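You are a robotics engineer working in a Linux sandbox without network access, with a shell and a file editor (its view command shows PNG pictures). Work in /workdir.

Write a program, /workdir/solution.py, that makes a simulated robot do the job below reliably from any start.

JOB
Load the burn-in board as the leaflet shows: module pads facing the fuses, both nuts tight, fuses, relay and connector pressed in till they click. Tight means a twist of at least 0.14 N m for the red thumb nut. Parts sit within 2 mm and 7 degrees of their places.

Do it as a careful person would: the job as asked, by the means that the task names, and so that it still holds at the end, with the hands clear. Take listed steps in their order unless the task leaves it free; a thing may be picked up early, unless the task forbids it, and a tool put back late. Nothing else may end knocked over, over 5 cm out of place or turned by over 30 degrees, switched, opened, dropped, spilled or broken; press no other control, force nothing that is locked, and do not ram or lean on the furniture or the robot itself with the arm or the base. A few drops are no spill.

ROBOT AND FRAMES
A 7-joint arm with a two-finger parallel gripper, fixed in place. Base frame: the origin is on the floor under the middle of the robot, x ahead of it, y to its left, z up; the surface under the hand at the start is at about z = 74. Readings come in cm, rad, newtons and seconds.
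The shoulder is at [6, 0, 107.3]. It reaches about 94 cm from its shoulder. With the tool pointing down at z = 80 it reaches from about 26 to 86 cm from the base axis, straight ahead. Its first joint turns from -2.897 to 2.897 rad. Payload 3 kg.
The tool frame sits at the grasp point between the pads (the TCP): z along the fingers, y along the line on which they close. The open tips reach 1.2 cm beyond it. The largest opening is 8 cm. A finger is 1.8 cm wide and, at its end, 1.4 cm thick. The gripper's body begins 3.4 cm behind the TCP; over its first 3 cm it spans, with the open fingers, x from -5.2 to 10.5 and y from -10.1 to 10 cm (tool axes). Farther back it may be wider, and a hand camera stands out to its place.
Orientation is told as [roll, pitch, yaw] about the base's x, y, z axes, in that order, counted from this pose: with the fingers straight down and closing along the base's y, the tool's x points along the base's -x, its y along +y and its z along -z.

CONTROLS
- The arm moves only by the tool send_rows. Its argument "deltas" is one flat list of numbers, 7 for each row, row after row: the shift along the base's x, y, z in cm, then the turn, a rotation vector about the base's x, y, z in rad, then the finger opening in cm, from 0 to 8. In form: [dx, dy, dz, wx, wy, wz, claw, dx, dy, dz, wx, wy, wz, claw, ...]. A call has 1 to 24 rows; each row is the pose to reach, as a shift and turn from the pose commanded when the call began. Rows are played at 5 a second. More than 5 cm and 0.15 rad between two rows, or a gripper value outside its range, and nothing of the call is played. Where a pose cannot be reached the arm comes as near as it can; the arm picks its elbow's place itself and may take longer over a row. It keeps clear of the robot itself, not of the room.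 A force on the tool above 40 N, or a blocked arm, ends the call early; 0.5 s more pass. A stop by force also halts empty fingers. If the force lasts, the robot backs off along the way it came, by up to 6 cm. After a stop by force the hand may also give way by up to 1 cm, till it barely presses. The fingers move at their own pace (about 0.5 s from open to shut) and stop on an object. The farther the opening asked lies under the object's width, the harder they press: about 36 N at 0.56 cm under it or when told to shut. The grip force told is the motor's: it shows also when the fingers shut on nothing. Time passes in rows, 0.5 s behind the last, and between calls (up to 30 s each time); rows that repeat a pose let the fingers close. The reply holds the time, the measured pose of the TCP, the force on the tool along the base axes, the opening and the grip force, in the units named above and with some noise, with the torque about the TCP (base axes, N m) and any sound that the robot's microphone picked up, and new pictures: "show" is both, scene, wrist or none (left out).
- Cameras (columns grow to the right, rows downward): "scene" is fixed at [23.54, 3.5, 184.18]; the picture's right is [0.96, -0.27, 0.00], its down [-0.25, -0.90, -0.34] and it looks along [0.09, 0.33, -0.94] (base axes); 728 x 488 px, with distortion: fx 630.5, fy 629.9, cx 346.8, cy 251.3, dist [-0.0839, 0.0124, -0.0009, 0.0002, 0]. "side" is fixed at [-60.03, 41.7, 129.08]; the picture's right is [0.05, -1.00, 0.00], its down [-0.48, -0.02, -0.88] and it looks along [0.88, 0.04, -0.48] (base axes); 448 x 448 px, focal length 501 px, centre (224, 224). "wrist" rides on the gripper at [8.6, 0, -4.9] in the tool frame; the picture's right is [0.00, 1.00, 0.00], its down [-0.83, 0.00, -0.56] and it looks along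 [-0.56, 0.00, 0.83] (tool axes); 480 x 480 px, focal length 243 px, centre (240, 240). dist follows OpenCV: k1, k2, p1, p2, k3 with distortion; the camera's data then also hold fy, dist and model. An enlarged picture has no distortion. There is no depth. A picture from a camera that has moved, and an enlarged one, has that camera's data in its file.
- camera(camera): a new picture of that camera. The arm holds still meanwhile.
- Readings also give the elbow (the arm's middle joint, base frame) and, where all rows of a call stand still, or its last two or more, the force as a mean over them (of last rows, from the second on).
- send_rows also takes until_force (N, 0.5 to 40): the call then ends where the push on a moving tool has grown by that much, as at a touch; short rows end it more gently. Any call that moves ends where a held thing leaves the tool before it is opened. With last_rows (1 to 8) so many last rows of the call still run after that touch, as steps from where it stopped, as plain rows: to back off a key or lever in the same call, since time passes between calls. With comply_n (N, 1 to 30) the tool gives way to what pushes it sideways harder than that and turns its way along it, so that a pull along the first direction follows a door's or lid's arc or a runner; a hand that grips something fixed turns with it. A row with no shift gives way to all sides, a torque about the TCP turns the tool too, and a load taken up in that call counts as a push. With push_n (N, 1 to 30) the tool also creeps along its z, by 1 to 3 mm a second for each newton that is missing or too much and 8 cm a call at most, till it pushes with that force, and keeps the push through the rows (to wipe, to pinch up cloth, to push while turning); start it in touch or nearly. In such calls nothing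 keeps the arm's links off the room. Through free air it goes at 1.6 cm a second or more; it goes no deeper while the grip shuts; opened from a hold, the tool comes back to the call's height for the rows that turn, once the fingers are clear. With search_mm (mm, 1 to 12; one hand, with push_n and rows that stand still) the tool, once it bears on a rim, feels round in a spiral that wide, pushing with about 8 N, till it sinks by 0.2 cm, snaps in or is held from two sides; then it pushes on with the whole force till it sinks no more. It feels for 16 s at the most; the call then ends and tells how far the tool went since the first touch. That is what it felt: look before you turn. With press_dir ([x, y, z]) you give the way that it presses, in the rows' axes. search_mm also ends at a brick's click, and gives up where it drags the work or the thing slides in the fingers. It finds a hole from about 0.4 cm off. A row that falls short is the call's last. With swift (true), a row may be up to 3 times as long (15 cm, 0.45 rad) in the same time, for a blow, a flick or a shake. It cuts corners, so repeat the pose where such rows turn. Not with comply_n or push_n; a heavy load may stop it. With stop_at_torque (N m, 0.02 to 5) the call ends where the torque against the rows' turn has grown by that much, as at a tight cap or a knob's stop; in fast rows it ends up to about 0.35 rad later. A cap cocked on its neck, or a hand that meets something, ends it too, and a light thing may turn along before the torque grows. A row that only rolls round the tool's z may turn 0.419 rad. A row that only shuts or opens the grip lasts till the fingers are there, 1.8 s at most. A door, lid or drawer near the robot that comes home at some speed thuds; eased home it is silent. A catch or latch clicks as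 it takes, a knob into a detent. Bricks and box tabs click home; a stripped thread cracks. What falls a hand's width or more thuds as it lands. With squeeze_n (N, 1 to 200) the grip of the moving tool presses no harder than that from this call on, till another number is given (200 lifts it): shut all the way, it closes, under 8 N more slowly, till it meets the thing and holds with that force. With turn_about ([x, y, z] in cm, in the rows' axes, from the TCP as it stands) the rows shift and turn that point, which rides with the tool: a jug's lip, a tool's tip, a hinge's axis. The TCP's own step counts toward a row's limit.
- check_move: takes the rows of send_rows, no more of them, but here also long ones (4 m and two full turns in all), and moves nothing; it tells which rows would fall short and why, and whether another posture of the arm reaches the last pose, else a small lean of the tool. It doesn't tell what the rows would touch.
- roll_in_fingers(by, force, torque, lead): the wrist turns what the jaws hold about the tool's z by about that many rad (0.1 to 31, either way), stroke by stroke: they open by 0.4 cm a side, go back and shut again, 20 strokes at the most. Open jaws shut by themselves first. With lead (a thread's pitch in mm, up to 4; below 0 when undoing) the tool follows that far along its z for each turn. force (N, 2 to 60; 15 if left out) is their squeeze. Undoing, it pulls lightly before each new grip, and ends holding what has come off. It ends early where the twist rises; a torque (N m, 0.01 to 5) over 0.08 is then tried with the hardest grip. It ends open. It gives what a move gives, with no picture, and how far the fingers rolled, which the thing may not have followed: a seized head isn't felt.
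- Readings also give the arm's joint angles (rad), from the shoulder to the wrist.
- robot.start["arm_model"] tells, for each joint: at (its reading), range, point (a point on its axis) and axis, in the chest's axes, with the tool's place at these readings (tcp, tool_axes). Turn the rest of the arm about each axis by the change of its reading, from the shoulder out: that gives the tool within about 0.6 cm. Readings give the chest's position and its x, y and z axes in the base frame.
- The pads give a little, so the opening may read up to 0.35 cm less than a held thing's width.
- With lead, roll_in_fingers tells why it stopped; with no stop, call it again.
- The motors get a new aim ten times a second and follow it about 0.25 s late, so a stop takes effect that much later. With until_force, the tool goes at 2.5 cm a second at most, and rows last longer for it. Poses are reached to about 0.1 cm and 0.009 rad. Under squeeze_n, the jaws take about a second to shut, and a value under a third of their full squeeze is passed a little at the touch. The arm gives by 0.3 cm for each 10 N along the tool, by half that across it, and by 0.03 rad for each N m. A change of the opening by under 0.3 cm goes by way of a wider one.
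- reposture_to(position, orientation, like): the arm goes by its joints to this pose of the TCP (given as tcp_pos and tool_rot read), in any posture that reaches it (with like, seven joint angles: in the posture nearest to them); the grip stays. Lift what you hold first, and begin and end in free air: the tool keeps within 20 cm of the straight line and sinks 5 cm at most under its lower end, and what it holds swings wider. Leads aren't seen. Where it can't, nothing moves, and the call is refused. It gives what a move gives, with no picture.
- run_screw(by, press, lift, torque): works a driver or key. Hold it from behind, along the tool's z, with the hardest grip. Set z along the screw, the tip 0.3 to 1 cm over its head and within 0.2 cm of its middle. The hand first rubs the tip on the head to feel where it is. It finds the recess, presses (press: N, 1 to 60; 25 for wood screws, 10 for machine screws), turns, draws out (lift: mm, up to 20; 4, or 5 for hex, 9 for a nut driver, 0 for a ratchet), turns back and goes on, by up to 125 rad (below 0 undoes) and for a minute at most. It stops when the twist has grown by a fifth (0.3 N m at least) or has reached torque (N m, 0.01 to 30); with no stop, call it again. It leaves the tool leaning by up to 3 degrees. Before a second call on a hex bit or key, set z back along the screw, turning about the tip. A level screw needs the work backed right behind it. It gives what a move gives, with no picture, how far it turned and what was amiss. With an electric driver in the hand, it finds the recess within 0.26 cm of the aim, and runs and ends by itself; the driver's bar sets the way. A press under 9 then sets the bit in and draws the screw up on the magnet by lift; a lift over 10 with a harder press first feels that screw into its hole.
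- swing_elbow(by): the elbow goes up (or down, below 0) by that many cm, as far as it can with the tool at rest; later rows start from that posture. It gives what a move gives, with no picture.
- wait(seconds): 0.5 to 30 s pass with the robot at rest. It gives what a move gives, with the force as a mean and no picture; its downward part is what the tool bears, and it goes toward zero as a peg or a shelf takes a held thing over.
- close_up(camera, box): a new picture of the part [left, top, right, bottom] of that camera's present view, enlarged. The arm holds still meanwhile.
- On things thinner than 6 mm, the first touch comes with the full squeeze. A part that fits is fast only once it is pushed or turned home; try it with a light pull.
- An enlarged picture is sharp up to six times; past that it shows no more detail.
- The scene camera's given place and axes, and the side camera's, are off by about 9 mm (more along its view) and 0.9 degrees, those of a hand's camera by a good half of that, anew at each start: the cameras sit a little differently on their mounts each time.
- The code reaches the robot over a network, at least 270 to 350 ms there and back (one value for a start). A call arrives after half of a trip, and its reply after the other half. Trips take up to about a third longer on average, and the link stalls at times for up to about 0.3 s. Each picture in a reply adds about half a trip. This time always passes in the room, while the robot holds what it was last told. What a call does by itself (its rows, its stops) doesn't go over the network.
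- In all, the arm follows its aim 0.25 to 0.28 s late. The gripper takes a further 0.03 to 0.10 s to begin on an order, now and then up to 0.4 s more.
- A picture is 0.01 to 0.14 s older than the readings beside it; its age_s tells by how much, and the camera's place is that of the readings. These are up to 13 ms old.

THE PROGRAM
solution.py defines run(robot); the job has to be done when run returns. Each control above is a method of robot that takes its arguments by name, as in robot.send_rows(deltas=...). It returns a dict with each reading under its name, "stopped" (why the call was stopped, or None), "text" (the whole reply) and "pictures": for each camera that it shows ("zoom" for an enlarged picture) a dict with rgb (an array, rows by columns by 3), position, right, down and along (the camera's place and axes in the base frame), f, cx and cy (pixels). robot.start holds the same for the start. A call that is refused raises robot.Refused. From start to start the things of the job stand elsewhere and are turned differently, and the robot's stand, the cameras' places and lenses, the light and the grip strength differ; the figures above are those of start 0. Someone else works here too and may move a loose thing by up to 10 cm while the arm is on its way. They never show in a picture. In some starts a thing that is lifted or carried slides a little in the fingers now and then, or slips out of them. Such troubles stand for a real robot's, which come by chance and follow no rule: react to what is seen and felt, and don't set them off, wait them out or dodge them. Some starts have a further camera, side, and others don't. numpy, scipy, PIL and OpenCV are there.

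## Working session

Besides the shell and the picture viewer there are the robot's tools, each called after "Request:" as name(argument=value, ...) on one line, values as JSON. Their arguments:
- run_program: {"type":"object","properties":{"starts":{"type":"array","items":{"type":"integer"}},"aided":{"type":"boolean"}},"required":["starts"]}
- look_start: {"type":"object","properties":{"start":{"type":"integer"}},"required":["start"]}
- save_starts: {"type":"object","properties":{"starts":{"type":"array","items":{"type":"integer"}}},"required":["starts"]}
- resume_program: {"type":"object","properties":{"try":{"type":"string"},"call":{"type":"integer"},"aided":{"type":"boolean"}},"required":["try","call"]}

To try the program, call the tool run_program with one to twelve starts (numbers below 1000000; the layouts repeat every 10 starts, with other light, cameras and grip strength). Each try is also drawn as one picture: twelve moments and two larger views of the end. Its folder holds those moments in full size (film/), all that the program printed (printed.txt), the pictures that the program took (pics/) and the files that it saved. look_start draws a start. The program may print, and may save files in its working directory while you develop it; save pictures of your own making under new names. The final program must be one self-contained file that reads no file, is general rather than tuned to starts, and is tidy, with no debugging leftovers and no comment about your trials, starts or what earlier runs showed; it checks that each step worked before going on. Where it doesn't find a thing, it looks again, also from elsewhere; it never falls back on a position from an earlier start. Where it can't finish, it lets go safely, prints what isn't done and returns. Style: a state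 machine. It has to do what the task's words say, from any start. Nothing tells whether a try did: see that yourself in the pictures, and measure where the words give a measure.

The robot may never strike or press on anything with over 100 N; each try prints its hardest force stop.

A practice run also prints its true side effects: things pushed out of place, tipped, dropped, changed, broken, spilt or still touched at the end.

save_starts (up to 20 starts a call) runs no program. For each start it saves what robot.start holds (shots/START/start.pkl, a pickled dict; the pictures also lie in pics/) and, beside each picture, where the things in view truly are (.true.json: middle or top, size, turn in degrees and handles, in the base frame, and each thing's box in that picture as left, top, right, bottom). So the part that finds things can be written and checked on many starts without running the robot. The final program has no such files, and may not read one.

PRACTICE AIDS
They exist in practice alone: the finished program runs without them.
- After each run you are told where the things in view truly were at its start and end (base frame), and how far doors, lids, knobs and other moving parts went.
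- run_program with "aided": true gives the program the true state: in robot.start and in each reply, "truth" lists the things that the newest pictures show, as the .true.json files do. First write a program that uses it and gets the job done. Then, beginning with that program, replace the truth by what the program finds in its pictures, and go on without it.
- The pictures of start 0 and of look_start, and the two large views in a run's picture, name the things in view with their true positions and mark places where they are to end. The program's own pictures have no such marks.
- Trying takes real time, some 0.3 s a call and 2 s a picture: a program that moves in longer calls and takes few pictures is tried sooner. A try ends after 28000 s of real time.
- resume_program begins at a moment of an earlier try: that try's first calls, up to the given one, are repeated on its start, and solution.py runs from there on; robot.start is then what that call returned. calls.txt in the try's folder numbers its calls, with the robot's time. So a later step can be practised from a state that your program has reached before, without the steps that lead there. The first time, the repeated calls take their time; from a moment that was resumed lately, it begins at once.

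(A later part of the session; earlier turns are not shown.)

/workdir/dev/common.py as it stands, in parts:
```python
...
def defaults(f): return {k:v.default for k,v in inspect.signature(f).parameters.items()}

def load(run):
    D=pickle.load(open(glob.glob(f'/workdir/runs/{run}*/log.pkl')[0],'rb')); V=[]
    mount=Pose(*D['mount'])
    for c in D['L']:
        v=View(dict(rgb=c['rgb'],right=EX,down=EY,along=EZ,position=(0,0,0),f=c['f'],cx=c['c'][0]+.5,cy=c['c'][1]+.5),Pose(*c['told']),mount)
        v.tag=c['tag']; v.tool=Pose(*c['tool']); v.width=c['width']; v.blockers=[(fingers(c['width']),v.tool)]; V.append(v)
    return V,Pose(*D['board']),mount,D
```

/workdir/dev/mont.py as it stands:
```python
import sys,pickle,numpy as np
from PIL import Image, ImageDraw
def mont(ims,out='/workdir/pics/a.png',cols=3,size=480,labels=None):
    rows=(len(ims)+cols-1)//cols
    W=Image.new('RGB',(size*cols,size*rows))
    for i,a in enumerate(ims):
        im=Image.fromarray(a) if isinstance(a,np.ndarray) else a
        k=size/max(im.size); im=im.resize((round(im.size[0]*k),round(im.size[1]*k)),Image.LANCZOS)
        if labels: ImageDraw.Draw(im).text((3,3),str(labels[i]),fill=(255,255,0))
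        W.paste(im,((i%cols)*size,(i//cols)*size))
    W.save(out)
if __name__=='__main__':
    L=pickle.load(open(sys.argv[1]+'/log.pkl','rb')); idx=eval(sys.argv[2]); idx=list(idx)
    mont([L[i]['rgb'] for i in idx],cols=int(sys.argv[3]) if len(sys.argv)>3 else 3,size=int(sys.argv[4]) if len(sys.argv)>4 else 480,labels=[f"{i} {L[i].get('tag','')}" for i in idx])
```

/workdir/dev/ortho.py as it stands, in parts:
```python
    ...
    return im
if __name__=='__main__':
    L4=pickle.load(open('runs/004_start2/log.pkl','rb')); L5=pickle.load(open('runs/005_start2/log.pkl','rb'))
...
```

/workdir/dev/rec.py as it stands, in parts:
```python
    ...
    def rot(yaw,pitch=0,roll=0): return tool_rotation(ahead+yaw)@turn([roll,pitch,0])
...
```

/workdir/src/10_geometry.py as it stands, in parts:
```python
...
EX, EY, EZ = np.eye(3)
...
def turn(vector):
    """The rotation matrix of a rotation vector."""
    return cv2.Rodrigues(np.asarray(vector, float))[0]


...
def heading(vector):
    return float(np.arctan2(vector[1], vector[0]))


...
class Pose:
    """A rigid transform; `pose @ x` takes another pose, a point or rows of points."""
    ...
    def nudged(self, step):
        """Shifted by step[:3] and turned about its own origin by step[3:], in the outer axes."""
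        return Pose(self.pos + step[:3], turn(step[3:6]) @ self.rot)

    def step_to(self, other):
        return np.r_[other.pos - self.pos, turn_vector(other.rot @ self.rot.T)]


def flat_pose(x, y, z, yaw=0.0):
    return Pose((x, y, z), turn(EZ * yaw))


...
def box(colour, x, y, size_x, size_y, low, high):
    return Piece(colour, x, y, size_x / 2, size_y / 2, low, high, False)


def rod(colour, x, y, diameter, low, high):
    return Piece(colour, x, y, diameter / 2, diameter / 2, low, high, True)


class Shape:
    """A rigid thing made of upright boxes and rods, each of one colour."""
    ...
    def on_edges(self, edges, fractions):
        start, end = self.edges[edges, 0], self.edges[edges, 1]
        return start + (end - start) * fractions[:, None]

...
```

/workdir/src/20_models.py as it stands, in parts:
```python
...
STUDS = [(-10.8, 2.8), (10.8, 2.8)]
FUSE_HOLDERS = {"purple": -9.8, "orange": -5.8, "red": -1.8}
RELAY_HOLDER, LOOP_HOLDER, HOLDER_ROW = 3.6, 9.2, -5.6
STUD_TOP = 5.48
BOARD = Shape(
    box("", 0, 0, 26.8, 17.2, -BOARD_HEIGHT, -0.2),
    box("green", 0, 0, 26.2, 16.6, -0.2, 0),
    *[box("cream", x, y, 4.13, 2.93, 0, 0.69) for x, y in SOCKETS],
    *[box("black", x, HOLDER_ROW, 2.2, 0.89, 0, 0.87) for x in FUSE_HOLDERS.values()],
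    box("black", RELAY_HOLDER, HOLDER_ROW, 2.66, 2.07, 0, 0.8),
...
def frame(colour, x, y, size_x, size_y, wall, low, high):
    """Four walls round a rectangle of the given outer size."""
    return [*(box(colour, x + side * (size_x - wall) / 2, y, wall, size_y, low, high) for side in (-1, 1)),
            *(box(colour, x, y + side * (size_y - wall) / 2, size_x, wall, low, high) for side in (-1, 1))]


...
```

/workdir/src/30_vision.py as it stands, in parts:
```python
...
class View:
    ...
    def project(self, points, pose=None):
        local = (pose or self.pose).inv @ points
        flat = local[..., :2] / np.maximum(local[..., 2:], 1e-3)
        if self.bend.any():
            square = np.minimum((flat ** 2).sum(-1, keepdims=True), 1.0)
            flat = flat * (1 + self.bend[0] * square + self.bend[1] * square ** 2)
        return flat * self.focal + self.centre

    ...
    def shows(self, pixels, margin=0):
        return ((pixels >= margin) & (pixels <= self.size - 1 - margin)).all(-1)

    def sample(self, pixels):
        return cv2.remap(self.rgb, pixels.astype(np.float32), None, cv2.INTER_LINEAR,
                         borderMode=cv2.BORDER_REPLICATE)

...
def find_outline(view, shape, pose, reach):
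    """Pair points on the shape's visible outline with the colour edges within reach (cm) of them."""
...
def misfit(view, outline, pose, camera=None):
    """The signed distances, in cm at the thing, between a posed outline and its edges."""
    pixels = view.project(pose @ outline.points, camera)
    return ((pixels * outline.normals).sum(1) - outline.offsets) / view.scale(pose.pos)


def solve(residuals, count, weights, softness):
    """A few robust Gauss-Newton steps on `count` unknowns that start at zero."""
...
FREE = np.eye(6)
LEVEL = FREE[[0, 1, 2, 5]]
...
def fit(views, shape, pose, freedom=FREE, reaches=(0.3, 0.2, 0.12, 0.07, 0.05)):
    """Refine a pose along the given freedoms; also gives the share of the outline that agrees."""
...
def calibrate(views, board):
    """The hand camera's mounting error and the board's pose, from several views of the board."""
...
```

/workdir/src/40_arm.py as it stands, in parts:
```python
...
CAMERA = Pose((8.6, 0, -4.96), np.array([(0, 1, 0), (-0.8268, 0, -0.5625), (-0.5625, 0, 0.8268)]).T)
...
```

Request:
run_program(starts=[0,1,4,5,6,7,8,9])

```text
start 0: the program ran to its end; ended at 42 s after 30 calls; force stops 0; side effects: none; picture: runs/010_start0/film.png
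truly, at the start (base frame, cm): camera module middle [-0.7, 50.8, 75.3], turned -158.0 degrees; lens hood middle [20.2, 34.3, 74.9], turned -172.0 degrees; camera module middle [25.2, 73.0, 75.3], turned 90.0 degrees; lens hood middle [26.8, 29.6, 74.9], turned 61.0 degrees; camera module middle [23.3, 62.5, 75.8], turned -45.0 degrees; lens hood middle [4.3, 57.1, 75.4], turned 162.0 degrees; camera module middle [15.9, 77.6, 75.3], turned 144.0 degrees; lens hood middle [11.6, 37.1, 74.9], turned 1.0 degrees; camera module middle [4.3, 47.3, 75.3], turned 174.0 degrees; lens hood middle [-5.2, 57.4, 74.9], turned -19.0 degrees; camera module middle [13.0, 55.0, 75.8], turned -174.0 degrees; lens hood middle [29.1, 24.3, 74.9], turned -103.0 degrees; hold-down plate middle [56.6, 27.2, 76.5], turned -45.0 degrees; red thumb nut middle [40.2, 51.3, 74.7], turned 122.0 degrees; red thumb nut middle [44.5, 13.0, 75.2], turned -146.0 degrees; purple blade fuse middle [57.7, 12.9, 74.8], turned -38.0 degrees
truly, at the end (base frame, cm): camera module middle [-0.7, 50.8, 75.3], turned -158.0 degrees; lens hood middle [20.2, 34.3, 74.9], turned -172.0 degrees; camera module middle [25.2, 73.0, 75.3], turned 90.0 degrees; lens hood middle [26.8, 29.6, 74.9], turned 61.0 degrees; camera module middle [23.3, 62.5, 75.8], turned -45.0 degrees; lens hood middle [4.3, 57.1, 75.4], turned 162.0 degrees; camera module middle [15.9, 77.6, 75.3], turned 144.0 degrees; lens hood middle [11.6, 37.1, 74.9], turned 1.0 degrees; camera module middle [4.3, 47.3, 75.3], turned 174.0 degrees; lens hood middle [-5.2, 57.4, 74.9], turned -19.0 degrees; camera module middle [13.0, 55.0, 75.8], turned -174.0 degrees; lens hood middle [29.1, 24.3, 74.9], turned -103.0 degrees; hold-down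 plate middle [56.6, 27.2, 76.5], turned -45.0 degrees; red thumb nut middle [40.2, 51.3, 74.7], turned 122.0 degrees; red thumb nut middle [44.5, 13.0, 75.2], turned -146.0 degrees; purple blade fuse middle [57.7, 12.9, 74.8], turned -38.0 degrees
start 0.8151115931700107 [32.28705607 43.22563264 75.42      ] -45.000000000000014
wrist 0.8272031263768661 [31.7258589  43.77940613 75.42      ] -45.000000000000014
cal [-0.3392 -0.2248 -0.0727  0.0035 -0.0061  0.0025] [31.86349603 43.12614664 75.4995206 ] -45.035878814417714
t 46.129497051239014 39.4

start 1: the program ran to its end; ended at 43 s after 30 calls; force stops 0; side effects: none; picture: runs/010_start1/film.png
truly, at the start (base frame, cm): camera module middle [65.8, 45.2, 75.3], turned -92.0 degrees; lens hood middle [50.6, 50.6, 74.9], turned 160.0 degrees; camera module middle [36.8, 28.9, 75.8], turned -109.0 degrees; lens hood middle [34.7, 20.9, 74.9], turned -111.0 degrees; camera module middle [30.7, 32.5, 75.3], turned -165.0 degrees; lens hood middle [38.7, 49.8, 74.9], turned -163.0 degrees; camera module middle [44.2, 48.3, 75.3], turned 150.0 degrees; lens hood middle [65.2, 32.3, 74.9], turned -97.0 degrees; camera module middle [60.5, 45.6, 75.3], turned 104.0 degrees; lens hood middle [29.2, 13.0, 74.9], turned -179.0 degrees; camera module middle [46.2, 40.4, 75.8], turned 163.0 degrees; lens hood middle [34.1, 16.9, 74.9], turned -146.0 degrees; hold-down plate middle [58.2, -28.0, 76.5], turned -48.0 degrees; red thumb nut middle [33.3, 4.9, 74.7], turned -13.0 degrees; red thumb nut middle [38.9, -37.2, 74.7], turned 27.0 degrees; purple blade fuse middle [44.6, -36.9, 74.3], turned -94.0 degrees
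truly, at the end (base frame, cm): camera module middle [65.8, 45.2, 75.3], turned -92.0 degrees; lens hood middle [50.6, 50.6, 74.9], turned 160.0 degrees; camera module middle [36.8, 28.9, 75.8], turned -109.0 degrees; lens hood middle [34.7, 20.9, 74.9], turned -111.0 degrees; camera module middle [30.7, 32.5, 75.3], turned -165.0 degrees; lens hood middle [38.7, 49.8, 74.9], turned -163.0 degrees; camera module middle [44.2, 48.3, 75.3], turned 150.0 degrees; lens hood middle [65.2, 32.3, 74.9], turned -97.0 degrees; camera module middle [60.5, 45.6, 75.3], turned 104.0 degrees; lens hood middle [29.2, 13.0, 74.9], turned -179.0 degrees; camera module middle [46.2, 40.4, 75.8], turned 163.0 degrees; lens hood middle [34.1, 16.9, 74.9], turned -146.0 degrees; hold-down plate middle [58.2, -28.0, 76.5], turned -48.0 degrees; red thumb nut middle [33.3, 4.9, 74.7], turned -13.0 degrees; red thumb nut middle [38.9, -37.2, 74.7], turned 27.0 degrees; purple blade fuse middle [44.6, -36.9, 74.3], turned -94.0 degrees
start 0.6358449933212008 [46.41674605  7.32068608 75.42      ] -90.00000000000001
wrist 0.7902993109470041 [47.90202379  7.9705219  75.42      ] -90.00000000000001
cal [ 0.1604  0.0824 -0.1496 -0.0012 -0.0035 -0.0005] [48.01638638  7.99110704 75.52658681] -89.94150583270253
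t 47.7238073348999 40.4

start 4: the program ran to its end; ended at 43 s after 30 calls; force stops 0; side effects: none; picture: runs/010_start4/film.png
truly, at the start (base frame, cm): camera module middle [46.4, 41.2, 75.8], turned 87.0 degrees; lens hood middle [34.6, 22.6, 74.9], turned -172.0 degrees; camera module middle [37.2, 32.5, 75.8], turned 74.0 degrees; lens hood middle [45.8, 53.4, 74.9], turned -140.0 degrees; camera module middle [34.0, 17.8, 75.3], turned 95.0 degrees; lens hood middle [43.4, 46.7, 75.4], turned -166.0 degrees; camera module middle [31.5, 43.2, 75.3], turned 74.0 degrees; lens hood middle [32.0, 38.3, 74.9], turned 116.0 degrees; camera module middle [66.4, 48.3, 75.3], turned -152.0 degrees; lens hood middle [40.1, 42.2, 75.4], turned -117.0 degrees; camera module middle [64.2, 41.7, 75.3], turned -146.0 degrees; lens hood middle [33.9, 7.1, 74.9], turned -74.0 degrees; hold-down plate middle [60.5, -17.1, 76.1], turned -165.0 degrees; red thumb nut middle [49.9, -36.2, 74.7], turned 105.0 degrees; red thumb nut middle [32.0, 2.4, 74.7], turned -179.0 degrees; purple blade fuse middle [45.2, -25.1, 74.8], turned 35.0 degrees
truly, at the end (base frame, cm): camera module middle [46.4, 41.2, 75.8], turned 87.0 degrees; lens hood middle [34.6, 22.6, 74.9], turned -172.0 degrees; camera module middle [37.2, 32.5, 75.8], turned 74.0 degrees; lens hood middle [45.8, 53.4, 74.9], turned -140.0 degrees; camera module middle [34.0, 17.8, 75.3], turned 95.0 degrees; lens hood middle [43.4, 46.7, 75.4], turned -166.0 degrees; camera module middle [31.5, 43.2, 75.3], turned 74.0 degrees; lens hood middle [32.0, 38.3, 74.9], turned 116.0 degrees; camera module middle [66.4, 48.3, 75.3], turned -152.0 degrees; lens hood middle [40.1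, 42.2, 75.4], turned -117.0 degrees; camera module middle [64.2, 41.7, 75.3], turned -146.0 degrees; lens hood middle [33.9, 7.1, 74.9], turned -74.0 degrees; hold-down plate middle [60.5, -17.1, 76.1], turned -165.0 degrees; red thumb nut middle [49.9, -36.2, 74.7], turned 105.0 degrees; red thumb nut middle [32.0, 2.4, 74.7], turned -179.0 degrees; purple blade fuse middle [45.2, -25.1, 74.8], turned 35.0 degrees
start 0.7000130133205346 [47.43854416 13.53400116 75.42      ] -90.00000000000001
wrist 0.7824875010223873 [47.71597718 12.72781582 75.42      ] -90.00000000000001
cal [ 3.124e-01  1.798e-01 -9.000e-03 -1.800e-03 -2.800e-03 -2.000e-04] [48.01460484 12.986575   75.49280433] -90.06594689910322
t 46.96911668777466 39.9

start 5: the program ran to its end; ended at 41 s after 29 calls; force stops 0; side effects: none; picture: runs/010_start5/film.png
truly, at the start (base frame, cm): camera module middle [16.2, 51.7, 75.3], turned -6.0 degrees; lens hood middle [33.4, 73.0, 74.9], turned -131.0 degrees; camera module middle [-4.4, 72.0, 75.3], turned -96.0 degrees; lens hood middle [6.2, 71.8, 75.4], turned 149.0 degrees; camera module middle [25.5, 74.5, 75.8], turned -45.0 degrees; lens hood middle [24.5, 47.5, 74.9], turned 80.0 degrees; camera module middle [1.1, 81.7, 75.3], turned 1.0 degrees; lens hood middle [21.5, 43.3, 74.9], turned 15.0 degrees; camera module middle [-1.4, 63.4, 75.3], turned 33.0 degrees; lens hood middle [6.9, 59.5, 74.9], turned 105.0 degrees; camera module middle [28.5, 84.0, 75.3], turned 19.0 degrees; lens hood middle [12.6, 72.8, 75.4], turned 134.0 degrees; hold-down plate middle [66.3, 33.2, 76.5], turned 111.0 degrees; red thumb nut middle [62.8, 15.5, 74.7], turned -103.0 degrees; red thumb nut middle [47.3, 23.7, 75.2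], turned -78.0 degrees; purple blade fuse middle [46.7, 17.7, 74.3], turned 149.0 degrees
truly, at the end (base frame, cm): camera module middle [16.2, 51.7, 75.3], turned -6.0 degrees; lens hood middle [33.4, 73.0, 74.9], turned -131.0 degrees; camera module middle [-4.4, 72.0, 75.3], turned -96.0 degrees; lens hood middle [6.2, 71.8, 75.4], turned 149.0 degrees; camera module middle [25.5, 74.5, 75.8], turned -45.0 degrees; lens hood middle [24.5, 47.5, 74.9], turned 80.0 degrees; camera module middle [1.1, 81.7, 75.3], turned 1.0 degrees; lens hood middle [21.5, 43.3, 74.9], turned 15.0 degrees; camera module middle [-1.4, 63.4, 75.3], turned 33.0 degrees; lens hood middle [6.9, 59.5, 74.9], turned 105.0 degrees; camera module middle [28.5, 84.0, 75.3], turned 19.0 degrees; lens hood middle [12.6, 72.8, 75.4], turned 134.0 degrees; hold-down plate middle [66.3, 33.2, 76.5], turned 111.0 degrees; red thumb nut middle [62.8, 15.5, 74.7], turned -103.0 degrees; red thumb nut middle [47.3, 23.7, 75.2], turned -78.0 degrees; purple blade fuse middle [46.7, 17.7, 74.3], turned 149.0 degrees
start 0.7678391603932273 [35.36356684 53.42606197 75.42      ] -45.000000000000014
wrist 0.8150431301071693 [35.49745368 53.9312917  75.42      ] -45.000000000000014
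cal [-0.0383 -0.2861  0.3441 -0.0036 -0.0017 -0.0046] [35.34952132 53.76025077 75.45114037] -44.96236269838581
no ik [ 17.73811193  71.49766988 113.5176607 ]
t 45.38593864440918 38.0

start 6: the program ran to its end; ended at 44 s after 30 calls; force stops 0; side effects: none; picture: runs/010_start6/film.png
truly, at the start (base frame, cm): camera module middle [60.7, 49.3, 75.8], turned -90.0 degrees; lens hood middle [63.0, 54.8, 74.9], turned 51.0 degrees; camera module middle [51.1, 47.4, 75.8], turned 155.0 degrees; lens hood middle [69.4, 54.8, 74.9], turned 60.0 degrees; camera module middle [39.3, 28.2, 75.3], turned -75.0 degrees; lens hood middle [41.9, 47.3, 75.4], turned -93.0 degrees; camera module middle [68.8, 47.5, 75.3], turned 59.0 degrees; lens hood middle [60.3, 43.2, 75.4], turned 5.0 degrees; camera module middle [52.5, 58.3, 75.3], turned 119.0 degrees; lens hood middle [36.2, 20.2, 74.9], turned -51.0 degrees; camera module middle [65.0, 16.2, 75.3], turned 103.0 degrees; lens hood middle [39.4, 23.9, 74.9], turned -5.0 degrees; hold-down plate middle [50.9, -31.6, 76.2], turned -2.0 degrees; red thumb nut middle [40.5, 5.8, 74.7], turned 70.0 degrees; red thumb nut middle [41.6, -17.3, 75.2], turned 87.0 degrees; purple blade fuse middle [53.8, -19.3, 74.8], turned -128.0 degrees
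truly, at the end (base frame, cm): camera module middle [60.7, 49.3, 75.8], turned -90.0 degrees; lens hood middle [63.0, 54.8, 74.9], turned 51.0 degrees; camera module middle [51.1, 47.4, 75.8], turned 155.0 degrees; lens hood middle [69.4, 54.8, 74.9], turned 60.0 degrees; camera module middle [39.3, 28.2, 75.3], turned -75.0 degrees; lens hood middle [41.9, 47.3, 75.4], turned -93.0 degrees; camera module middle [68.8, 47.5, 75.3], turned 59.0 degrees; lens hood middle [60.3, 43.2, 75.4], turned 5.0 degrees; camera module middle [52.5, 58.3, 75.3], turned 119.0 degrees; lens hood middle [36.2, 20.2, 74.9], turned -51.0 degrees; camera module middle [65.0, 16.2, 75.3], turned 103.0 degrees; lens hood middle [39.4, 23.9, 74.9], turned -5.0 degrees; hold-down plate middle [50.9, -31.6, 76.2], turned -2.0 degrees; red thumb nut middle [40.5, 5.8, 74.7], turned 70.0 degrees; red thumb nut middle [41.6, -17.3, 75.2], turned 87.0 degrees; purple blade fuse middle [53.8, -19.3, 74.8], turned -128.0 degrees
start 0.7002342149176268 [52.59845255 16.43367171 75.42      ] -90.00000000000001
wrist 0.800272640847515 [52.4764879 18.1437083 75.42     ] -90.00000000000001
cal [ 0.0538  0.251   0.2669 -0.0048 -0.0073  0.0024] [53.0126385  17.98868071 75.4407469 ] -90.00069588200151
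t 47.71702814102173 40.7

start 7: the program ran to its end; ended at 46 s after 30 calls; force stops 0; side effects: none; picture: runs/010_start7/film.png
truly, at the start (base frame, cm): camera module middle [48.2, 58.6, 75.3], turned 136.0 degrees; lens hood middle [38.8, 59.0, 74.9], turned 58.0 degrees; camera module middle [35.4, 49.6, 75.3], turned -123.0 degrees; lens hood middle [35.1, 33.8, 74.9], turned 116.0 degrees; camera module middle [34.8, 17.6, 75.3], turned 84.0 degrees; lens hood middle [65.9, 44.8, 74.9], turned -175.0 degrees; camera module middle [44.7, 39.3, 75.8], turned -180.0 degrees; lens hood middle [37.7, 23.2, 74.9], turned 167.0 degrees; camera module middle [55.4, 59.9, 75.3], turned -59.0 degrees; lens hood middle [41.2, 15.7, 74.9], turned -61.0 degrees; camera module middle [51.4, 36.8, 75.8], turned -5.0 degrees; lens hood middle [37.7, 9.6, 74.9], turned -57.0 degrees; hold-down plate middle [59.4, -16.7, 76.5], turned -87.0 degrees; red thumb nut middle [36.1, 3.1, 74.7], turned -66.0 degrees; red thumb nut middle [42.0, -25.5, 74.7], turned -40.0 degrees; purple blade fuse middle [53.1, 0.0, 74.8], turned -50.0 degrees
truly, at the end (base frame, cm): camera module middle [48.2, 58.6, 75.3], turned 136.0 degrees; lens hood middle [38.8, 59.0, 74.9], turned 58.0 degrees; camera module middle [35.4, 49.6, 75.3], turned -123.0 degrees; lens hood middle [35.1, 33.8, 74.9], turned 116.0 degrees; camera module middle [34.8, 17.6, 75.3], turned 84.0 degrees; lens hood middle [65.9, 44.8, 74.9], turned -175.0 degrees; camera module middle [44.7, 39.3, 75.8], turned -180.0 degrees; lens hood middle [37.7, 23.2, 74.9], turned 167.0 degrees; camera module middle [55.4, 59.9, 75.3], turned -59.0 degrees; lens hood middle [41.2, 15.7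, 74.9], turned -61.0 degrees; camera module middle [51.4, 36.8, 75.8], turned -5.0 degrees; lens hood middle [37.7, 9.6, 74.9], turned -57.0 degrees; hold-down plate middle [59.4, -16.7, 76.5], turned -87.0 degrees; red thumb nut middle [36.1, 3.1, 74.7], turned -66.0 degrees; red thumb nut middle [42.0, -25.5, 74.7], turned -40.0 degrees; purple blade fuse middle [53.1, 0.0, 74.8], turned -50.0 degrees
start 0.747593036385672 [56.06427132 19.30099297 75.42      ] -90.00000000000001
wrist 0.7486651657100658 [53.44249284 18.05849047 75.42      ] -90.00000000000001
cal [-0.1308 -0.1658 -0.4669  0.0031  0.0017  0.008 ] [53.03077855 18.00907144 75.43343197] -90.06149006938942
t 48.13988733291626 42.6

start 8: the program ran to its end; ended at 45 s after 30 calls; force stops 0; side effects: none; picture: runs/010_start8/film.png
truly, at the start (base frame, cm): camera module middle [30.8, 72.3, 75.3], turned -130.0 degrees; lens hood middle [26.5, 61.2, 75.5], turned -153.0 degrees; camera module middle [13.8, 44.6, 75.8], turned -177.0 degrees; lens hood middle [30.1, 21.2, 74.9], turned -5.0 degrees; camera module middle [54.1, 38.1, 75.3], turned -46.0 degrees; lens hood middle [14.0, 33.2, 74.9], turned 34.0 degrees; camera module middle [8.2, 64.4, 75.3], turned 50.0 degrees; lens hood middle [14.9, 37.7, 74.9], turned 149.0 degrees; camera module middle [20.3, 71.1, 75.3], turned 28.0 degrees; lens hood middle [17.8, 35.9, 74.9], turned 65.0 degrees; camera module middle [21.7, 30.1, 75.3], turned -109.0 degrees; lens hood middle [7.2, 43.7, 74.9], turned -38.0 degrees; hold-down plate middle [71.5, 21.6, 76.0], turned 56.0 degrees; red thumb nut middle [54.4, 19.8, 75.2], turned -13.0 degrees; red thumb nut middle [43.5, 6.5, 74.7], turned -33.0 degrees; purple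 blade fuse middle [33.6, 17.2, 74.3], turned 73.0 degrees
truly, at the end (base frame, cm): camera module middle [30.8, 72.3, 75.3], turned -130.0 degrees; lens hood middle [26.5, 61.2, 75.5], turned -153.0 degrees; camera module middle [13.8, 44.6, 75.8], turned -177.0 degrees; lens hood middle [30.1, 21.2, 74.9], turned -5.0 degrees; camera module middle [54.1, 38.1, 75.3], turned -46.0 degrees; lens hood middle [14.0, 33.2, 74.9], turned 34.0 degrees; camera module middle [8.2, 64.4, 75.3], turned 50.0 degrees; lens hood middle [14.9, 37.7, 74.9], turned 149.0 degrees; camera module middle [20.3, 71.1, 75.3], turned 28.0 degrees; lens hood middle [17.8, 35.9, 74.9], turned 65.0 degrees; camera module middle [21.7, 30.1, 75.3], turned -109.0 degrees; lens hood middle [7.2, 43.7, 74.9], turned -38.0 degrees; hold-down plate middle [71.5, 21.6, 76.0], turned 56.0 degrees; red thumb nut middle [54.4, 19.8, 75.2], turned -13.0 degrees; red thumb nut middle [43.5, 6.5, 74.7], turned -33.0 degrees; purple blade fuse middle [33.6, 17.2, 74.3], turned 73.0 degrees
start 0.7977153628211501 [40.26160131 35.79374929 75.42      ] -45.000000000000014
wrist 0.8024481925022865 [39.42162507 36.29273946 75.42      ] -45.000000000000014
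cal [ 1.241e-01 -4.350e-01  2.019e-01  1.100e-03 -3.000e-04 -3.000e-03] [38.91475831 36.10014076 75.43779258] -45.03840772777064
t 46.10765504837036 41.6

start 9: the program ran to its end; ended at 45 s after 30 calls; force stops 0; side effects: none; picture: runs/010_start9/film.png
truly, at the start (base frame, cm): camera module middle [60.3, 11.8, 75.8], turned -117.0 degrees; lens hood middle [63.5, 20.5, 74.9], turned 121.0 degrees; camera module middle [70.1, -1.6, 75.8], turned -135.0 degrees; lens hood middle [61.3, 23.0, 74.9], turned 23.0 degrees; camera module middle [70.9, 24.5, 75.3], turned 131.0 degrees; lens hood middle [88.8, -8.1, 74.9], turned 44.0 degrees; camera module middle [46.5, 12.9, 75.3], turned -177.0 degrees; lens hood middle [76.8, -5.0, 74.9], turned -75.0 degrees; camera module middle [37.5, -5.2, 75.3], turned -50.0 degrees; lens hood middle [79.6, 4.2, 74.9], turned 126.0 degrees; camera module middle [54.5, 18.5, 75.3], turned -54.0 degrees; lens hood middle [59.9, 3.6, 75.4], turned 131.0 degrees; hold-down plate middle [28.8, -46.1, 76.5], turned -126.0 degrees; red thumb nut middle [11.1, -32.5, 75.2], turned 132.0 degrees; red thumb nut middle [10.5, -43.3, 74.7], turned 119.0 degrees; purple blade fuse middle [24.1, -23.1, 74.8], turned -126.0 degrees
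truly, at the end (base frame, cm): camera module middle [60.3, 11.8, 75.8], turned -117.0 degrees; lens hood middle [63.5, 20.5, 74.9], turned 121.0 degrees; camera module middle [70.1, -1.6, 75.8], turned -135.0 degrees; lens hood middle [61.3, 23.0, 74.9], turned 23.0 degrees; camera module middle [70.9, 24.5, 75.3], turned 131.0 degrees; lens hood middle [88.8, -8.1, 74.9], turned 44.0 degrees; camera module middle [46.5, 12.9, 75.3], turned -177.0 degrees; lens hood middle [76.8, -5.0, 74.9], turned -75.0 degrees; camera module middle [37.5, -5.2, 75.3], turned -50.0 degrees; lens hood middle [79.6, 4.2, 74.9], turned 126.0 degrees; camera module middle [54.5, 18.5, 75.3], turned -54.0 degrees; lens hood middle [59.9, 3.6, 75.4], turned 131.0 degrees; hold-down plate middle [28.8, -46.1, 76.5], turned -126.0 degrees; red thumb nut middle [11.1, -32.5, 75.2], turned 132.0 degrees; red thumb nut middle [10.5, -43.3, 74.7], turned 119.0 degrees; purple blade fuse middle [24.1, -23.1, 74.8], turned -126.0 degrees
start 0.7681806562227135 [ 48.03205335 -13.43861955  75.42      ] -135.0
wrist 0.7852356136626715 [ 46.23350986 -14.02901864  75.42      ] -135.0
cal [ 0.0682  0.2707  0.0243 -0.0024  0.0017 -0.01  ] [ 46.68460178 -14.16606049  75.45695649] -135.01654936560737
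t 48.88136005401611 41.8
```

```bash
cd /workdir
cat >> dev/common.py <<'EOF'
RUNS={s:('009' if s in(2,3) else '010')+f'_start{s}' for s in range(10)}
def true_board(B):
    yaw=round(heading(B.rot[:,0])/(np.pi/4))*np.pi/4; R=turn(EZ*yaw); p=R@np.round(R.T@B.pos); return flat_pose(p[0],p[1],75.42,yaw)
EOF
cat > dev/t5.py <<'EOF'
from common import *
def mk(pw=26.2,pd=16.6,sw=4.13,sd=2.93,sh=.69,fw=2.2,fd=.89,fh=.87,rw=2.66,rd=2.07,rh=.8,D=.6,base=.2,z=0,sx=6.2,ox=-.4,oy=0,hy=-5.6,stx=10.8):
    return Shape(box("", 0, 0, 26.8, 17.2, -1.42, -base+z),box("green", 0, 0, pw,pd, -base+z, z),
    *[box("cream", ox+i*sx, y+oy, sw,sd, z, sh+z) for i in(-1,0,1) for y in(5.4,.2)],
    *[box("black", x, hy, fw,fd, z, fh+z) for x in FUSE_HOLDERS.values()],
    box("black", RELAY_HOLDER, hy, rw,rd, z,rh+z),box("green", LOOP_HOLDER, hy, 3.0, 1.28, z, 0.9+z),
    *[rod("", x, y, 1.1, z, 0.5+z) for x, y in STUDS],*[rod("", i*stx, 2.8, D, 0.5+z, STUD_TOP+z) for i in(-1,1)])
S=[]
for s in range(10):
    V,B,M,D=load(RUNS[s]); T=true_board(B); V=[v for v in V if v.tag=='cal']
    O=[find_outline(v,BOARD,fit([v],BOARD,B,FREE,(.15,.1))[0],.1) for v in V]; S.append((V,O,T,M))
P=defaults(mk); K=list(P)
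def res(x):
    sh=mk(**{k:P[k]+x[i] for i,k in enumerate(K)}); out=[]
    for j,(V,O,T,M) in enumerate(S):
        m=M.nudged(x[len(K)+6*j:len(K)+6*j+6])
        out+=[misfit(v,o._replace(points=sh.on_edges(o.edges,o.fractions)),T,v.told@m) for v,o in zip(V,O)]
    return np.concatenate(out)
w=np.concatenate([o.weights for V,O,T,M in S for o in O])
x=solve(res,len(K)+60,w,.03); r=res(x)
print({k:round(P[k]+x[i],3) for i,k in enumerate(K)},np.median(abs(r)))
for j,(V,O,T,M) in enumerate(S): print(j,Pose().step_to(M.nudged(x[len(K)+6*j:len(K)+6*j+6])).round(4),x[len(K)+6*j:len(K)+6*j+6].round(4))
sh=mk(**{k:P[k]+x[i] for i,k in enumerate(K)})
for j,(V,O,T,M) in enumerate(S[:2]):
    for v in V:
        v.pose=v.told@M.nudged(x[len(K)+6*j:len(K)+6*j+6]); p,s=fit([v],sh,T,LEVEL,(.1,.05)); print(round(s,2),T.step_to(p).round(4))
pickle.dump([(m.pos,m.rot) for m in [M.nudged(x[len(K)+6*j:len(K)+6*j+6]) for j,(V,O,T,M) in enumerate(S)]],open('dev/mounts.pkl','wb'))
EOF
python3 dev/t5.py
```

```text
{'pw': np.float64(26.15), 'pd': np.float64(16.533), 'sw': np.float64(4.082), 'sd': np.float64(2.908), 'sh': np.float64(0.691), 'fw': np.float64(2.197), 'fd': np.float64(0.874), 'fh': np.float64(0.87), 'rw': np.float64(2.646), 'rd': np.float64(2.051), 'rh': np.float64(0.792), 'D': np.float64(0.567), 'base': np.float64(0.337), 'z': np.float64(0.063), 'sx': np.float64(6.199), 'ox': np.float64(-0.398), 'oy': np.float64(0.016), 'hy': np.float64(-5.588), 'stx': np.float64(10.782)} 0.034281239691077416
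0 [-0.36  -0.231 -0.022  0.004 -0.005  0.003] [-0.021 -0.006  0.05   0.001  0.001  0.   ]
1 [ 0.15   0.097 -0.088  0.    -0.003 -0.   ] [-0.01   0.015  0.061  0.001  0.     0.   ]
2 [-0.022 -0.139  0.774  0.004 -0.003  0.   ] [-0.023  0.04   0.029  0.001  0.001 -0.   ]
3 [ 0.422 -0.35   1.114 -0.    -0.001  0.001] [-0.005  0.08  -0.004  0.001  0.001  0.   ]
4 [ 0.304  0.187  0.034 -0.001 -0.002 -0.   ] [-0.009  0.007  0.043  0.001  0.001 -0.   ]
5 [-0.043 -0.23   0.369 -0.002 -0.002 -0.004] [-0.005  0.056  0.025  0.002 -0.     0.   ]
6 [ 0.046  0.304  0.279 -0.003 -0.007  0.003] [-0.008  0.053  0.012  0.002  0.001  0.   ]
7 [-0.129 -0.138 -0.467  0.004  0.002  0.008] [ 0.002  0.028  0.     0.001 -0.    -0.   ]
8 [ 0.112 -0.42   0.2    0.002 -0.    -0.003] [-0.012  0.015 -0.002  0.001  0.    -0.   ]
9 [ 0.076  0.296  0.043 -0.001  0.002 -0.01 ] [ 0.007  0.025  0.018  0.001 -0.    -0.   ]
0.92 [ 0.057 -0.042  0.016  0.     0.    -0.   ]
0.92 [ 0.018  0.01  -0.004  0.     0.    -0.002]
0.95 [ 0.064  0.003 -0.044  0.     0.     0.002]
0.95 [-0.017  0.011 -0.022  0.     0.    -0.002]
0.95 [ 0.016 -0.03   0.022  0.     0.     0.   ]
0.96 [ 0.064 -0.046  0.011  0.     0.    -0.001]
0.96 [-0.026  0.02  -0.003  0.     0.    -0.001]
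0.89 [ 0.022 -0.033 -0.031  0.     0.     0.   ]
0.92 [-0.032 -0.061  0.036  0.     0.     0.002]
0.91 [ 0.024 -0.034  0.06   0.     0.    -0.001]
0.94 [0.002 0.035 0.015 0.    0.    0.002]
0.96 [-0.011  0.018  0.033  0.     0.     0.001]
0.93 [-0.006 -0.034 -0.007  0.     0.    -0.   ]
0.97 [0.045 0.024 0.008 0.    0.    0.   ]
0.98 [ 0.013  0.033 -0.032  0.     0.     0.002]
0.93 [ 0.025 -0.012  0.069  0.     0.    -0.   ]
```

```bash
cd /workdir; ls runs/010_start0/pics | head -8; cat runs/010_start0/pics/004*.json; echo; cat > dev/t6.py <<'EOF'
from common import *
import json
R={k:[] for k in ('cam','tool','mean')}
for s in range(10):
    V,B,M,D=load(RUNS[s]); T=true_board(B)
    J=[json.load(open(f)) for f in sorted(glob.glob(f'runs/{RUNS[s]}/pics/*.json')) if 'zoom' in f]
    V=[v for v in V if v.tag=='cal']
    O=[find_outline(v,BOARD,fit([v],BOARD,B,FREE,(.15,.1))[0],.1) for v in V]
    cams=[]
    for v,j in zip(V,J):
        j=j.get('camera',j); cams.append(Pose(j['position'],Rotation.from_matrix(np.array([j['right'],j['down'],j['along']]).T).as_matrix()))
    if s<2:
        for v,c in zip(V,cams): print(((v.tool@CAMERA).step_to(c)*[1,1,1,100,100,100]).round(3))
    for k,told in (('cam',cams),('tool',[v.tool@CAMERA for v in V]),('mean',[v.told for v in V])):
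        def res(x): return np.concatenate([misfit(v,o,T.nudged(x[6:]@LEVEL),t@Pose().nudged(x[:6])) for v,o,t in zip(V,O,told)])
        r=least_squares(res,np.zeros(10),loss='soft_l1',f_scale=.03); R[k].append(np.r_[np.median(abs(r.fun)),r.x[6:]])
for k in R: print(k,np.mean(R[k],0).round(4),np.std(R[k],0).round(4))
EOF
python3 dev/t6.py
```

```text
000_scene.json
000_scene.png
000_side.json
000_side.png
000_wrist.json
000_wrist.png
002_wrist.json
002_wrist.png

[-0.066 -0.019 -0.018  0.008 -0.181 -0.153]
[-0.04   0.015  0.006 -0.133 -0.047  0.294]
[ 0.005  0.082  0.003 -0.155  0.024 -0.519]
[-0.027  0.103  0.012 -0.586 -0.44   0.019]
[ 0.013  0.036 -0.097 -0.03  -0.13  -0.063]
[ 0.016  0.035  0.003 -0.353  0.013  0.068]
[ 0.007  0.055  0.02  -0.574 -0.57  -0.089]
[-0.006 -0.032 -0.003 -0.059 -0.157 -0.301]
[ 0.049  0.014  0.006 -0.115 -0.222 -0.055]
[-0.05  -0.014  0.01   0.008 -0.063  0.221]
[-0.005 -0.007 -0.006 -0.406 -0.301 -0.431]
[ 0.02   0.053  0.016 -0.653 -0.178 -0.222]
[ 0.01  -0.005 -0.017  0.018 -0.3    0.002]
[-0.032 -0.036 -0.005 -0.258 -0.017 -0.051]
[ 0.03   0.041  0.037 -0.519  0.034 -0.289]
[ 0.043 -0.002 -0.03  -0.311  0.217  0.086]
cam [ 0.02  -0.011  0.002  0.023 -0.   ] [0.002 0.03  0.032 0.019 0.001]
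tool [ 0.038 -0.008  0.004  0.067 -0.   ] [0.005 0.014 0.026 0.057 0.001]
mean [ 0.026  0.013 -0.001  0.04  -0.   ] [0.002 0.018 0.017 0.036 0.001]cat: 'runs/010_start0/pics/004*.json': No such file or directory
```

```bash
cd /workdir; python3 - <<'EOF'
s=open('dev/common.py').read()
s=s.replace("""    for c in D['L']:
""","""    import json
    J=[json.load(open(f)) for f in sorted(glob.glob(f'/workdir/runs/{run}*/pics/*.json')) if '/000_' not in f]
    for c,j in zip(D['L'],J):
        if len(J)==len(D['L']): c['told']=(j['position'],Rotation.from_matrix(np.array([j['right'],j['down'],j['along']]).T).as_matrix())
""").replace("    return V,Pose(*D['board']),mount,D","""    B=Pose(*D['board'])
    if run in RUNS.values():
        import os
        f=f'/workdir/dev/cal_{run}.pkl'
        if not os.path.exists(f):
            m,b=calibrate([v for v in V if v.tag=='cal'],B); pickle.dump((m.pos,m.rot,b.pos,b.rot),open(f,'wb'))
        a=pickle.load(open(f,'rb')); mount=Pose(*a[:2]); B=Pose(*a[2:])
        for v in V: v.pose=v.told@mount
    return V,B,mount,D""")
open('dev/common.py','w').write(s)
EOF
cat > dev/t7.py <<'EOF'
from common import *
for s in range(10):
    V,B,M,D=load(RUNS[s]); print(s,true_board(B).step_to(B).round(4))
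V,B,M,D=load(RUNS[int(sys.argv[1])])
mont([v.rgb.astype('u1') for v in V if v.tag in('wide','tile')],cols=5,size=400)
EOF
python3 dev/t7.py 3
```

```text
0 [ 0.043  0.01   0.06   0.     0.    -0.   ]
1 [ 0.027 -0.049  0.046  0.     0.     0.001]
2 [-0.027  0.007  0.006  0.     0.    -0.001]
3 [-0.059  0.03   0.001  0.     0.    -0.001]
4 [0.    0.001 0.038 0.    0.    0.   ]
5 [-0.032  0.008  0.03   0.     0.     0.001]
6 [-0.006 -0.047  0.025  0.     0.     0.001]
7 [-0.013 -0.012  0.015  0.     0.    -0.001]
8 [ 0.002  0.066  0.015  0.     0.    -0.   ]
9 [-0.044  0.01  -0.004  0.     0.    -0.001]
```

View /workdir/pics/a.png

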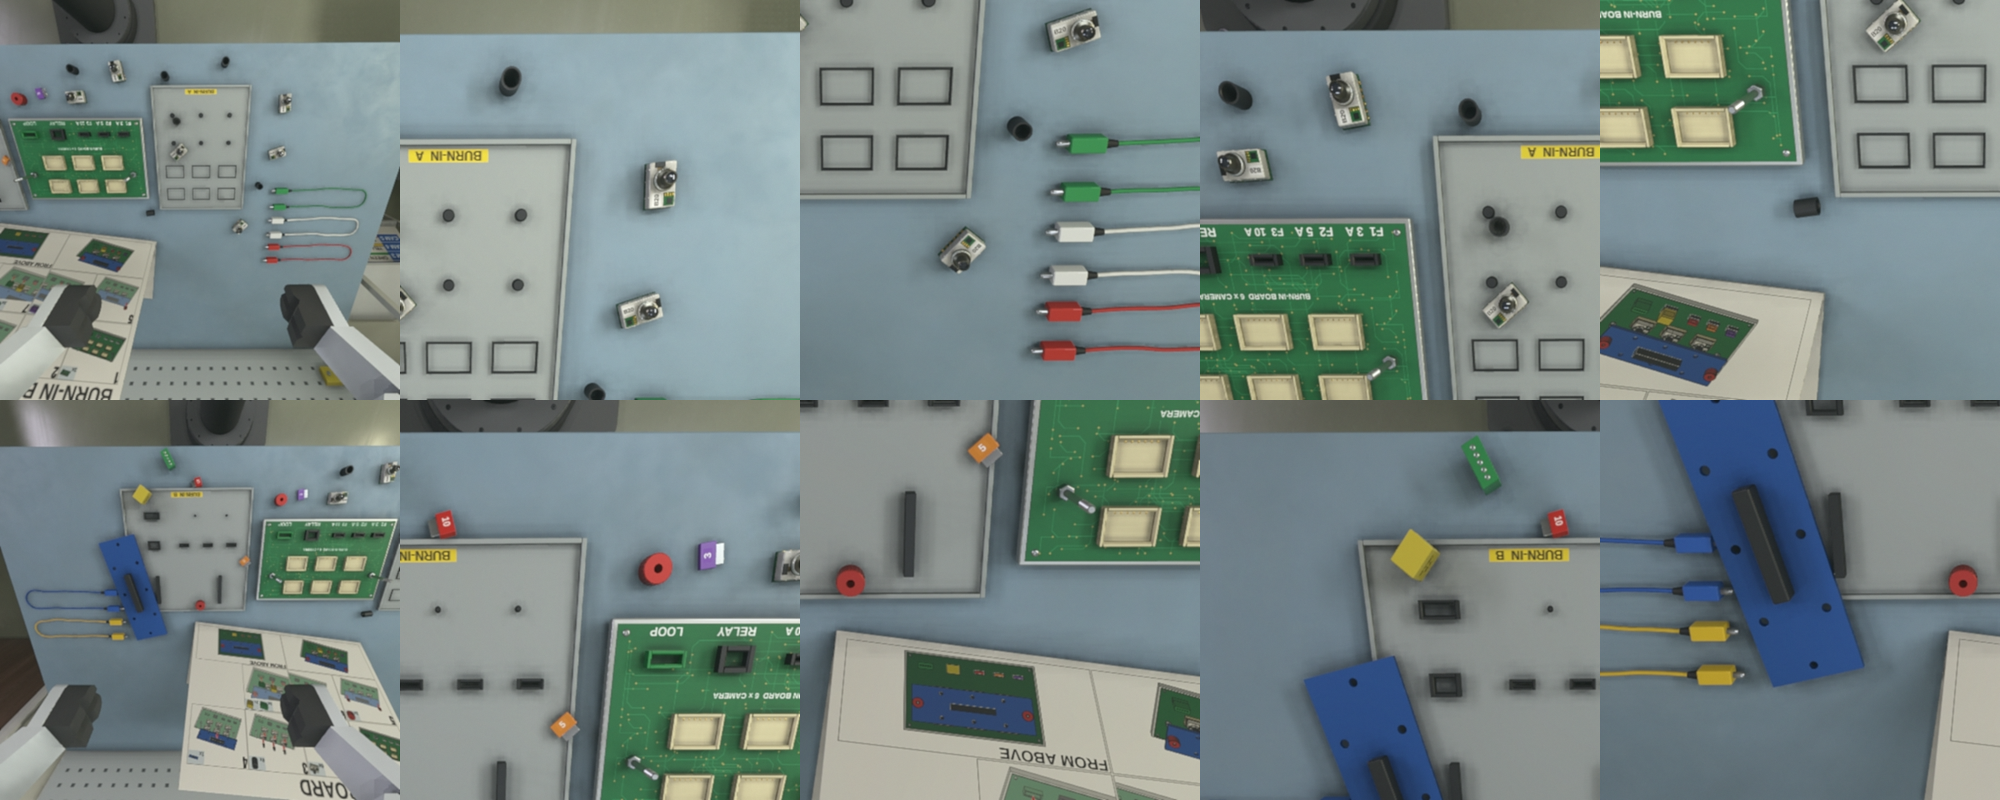

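```bash
cd /workdir; cat > dev/mosaic.py <<'EOF'
from common import *
def mosaic(V,B,xr=(-52,54),yr=(-24,26),res=0.11,z=-0.9):
    X,Y=np.meshgrid(np.arange(*xr,res),np.arange(yr[1],yr[0],-res)); P=B@np.stack([X,Y,np.full_like(X,z)],-1)
    out=np.zeros(X.shape+(3,),np.float32); best=np.full(X.shape,-1e9)
    for v in V:
        if v.tag!='tile': continue
        px=v.project(P); sc=-np.abs(px-240).max(-1)+1000*v.shows(px); m=(sc>best)&v.shows(px); out[m]=v.sample(px)[m]; best=np.maximum(best,sc)
    return out.astype('u1')
if __name__=='__main__':
    ims=[]
    for s in eval(sys.argv[1]):
        V,B,M,D=load(RUNS[s]); im=mosaic(V,B); cv2.putText(im,str(s),(5,25),0,.9,(255,255,0),2); ims.append(im)
    if len(ims)%2: ims.append(ims[-1]*0)
    cv2.imwrite('pics/a.png',np.vstack([np.hstack(ims[i:i+2]) for i in range(0,len(ims),2)])[...,::-1])
EOF
python3 dev/mosaic.py "[0,1,2,4,5,6]"; cp pics/a.png pics/b.png;  python3 dev/mosaic.py "[3,7,8,9]"
```

```text
(no output)
```

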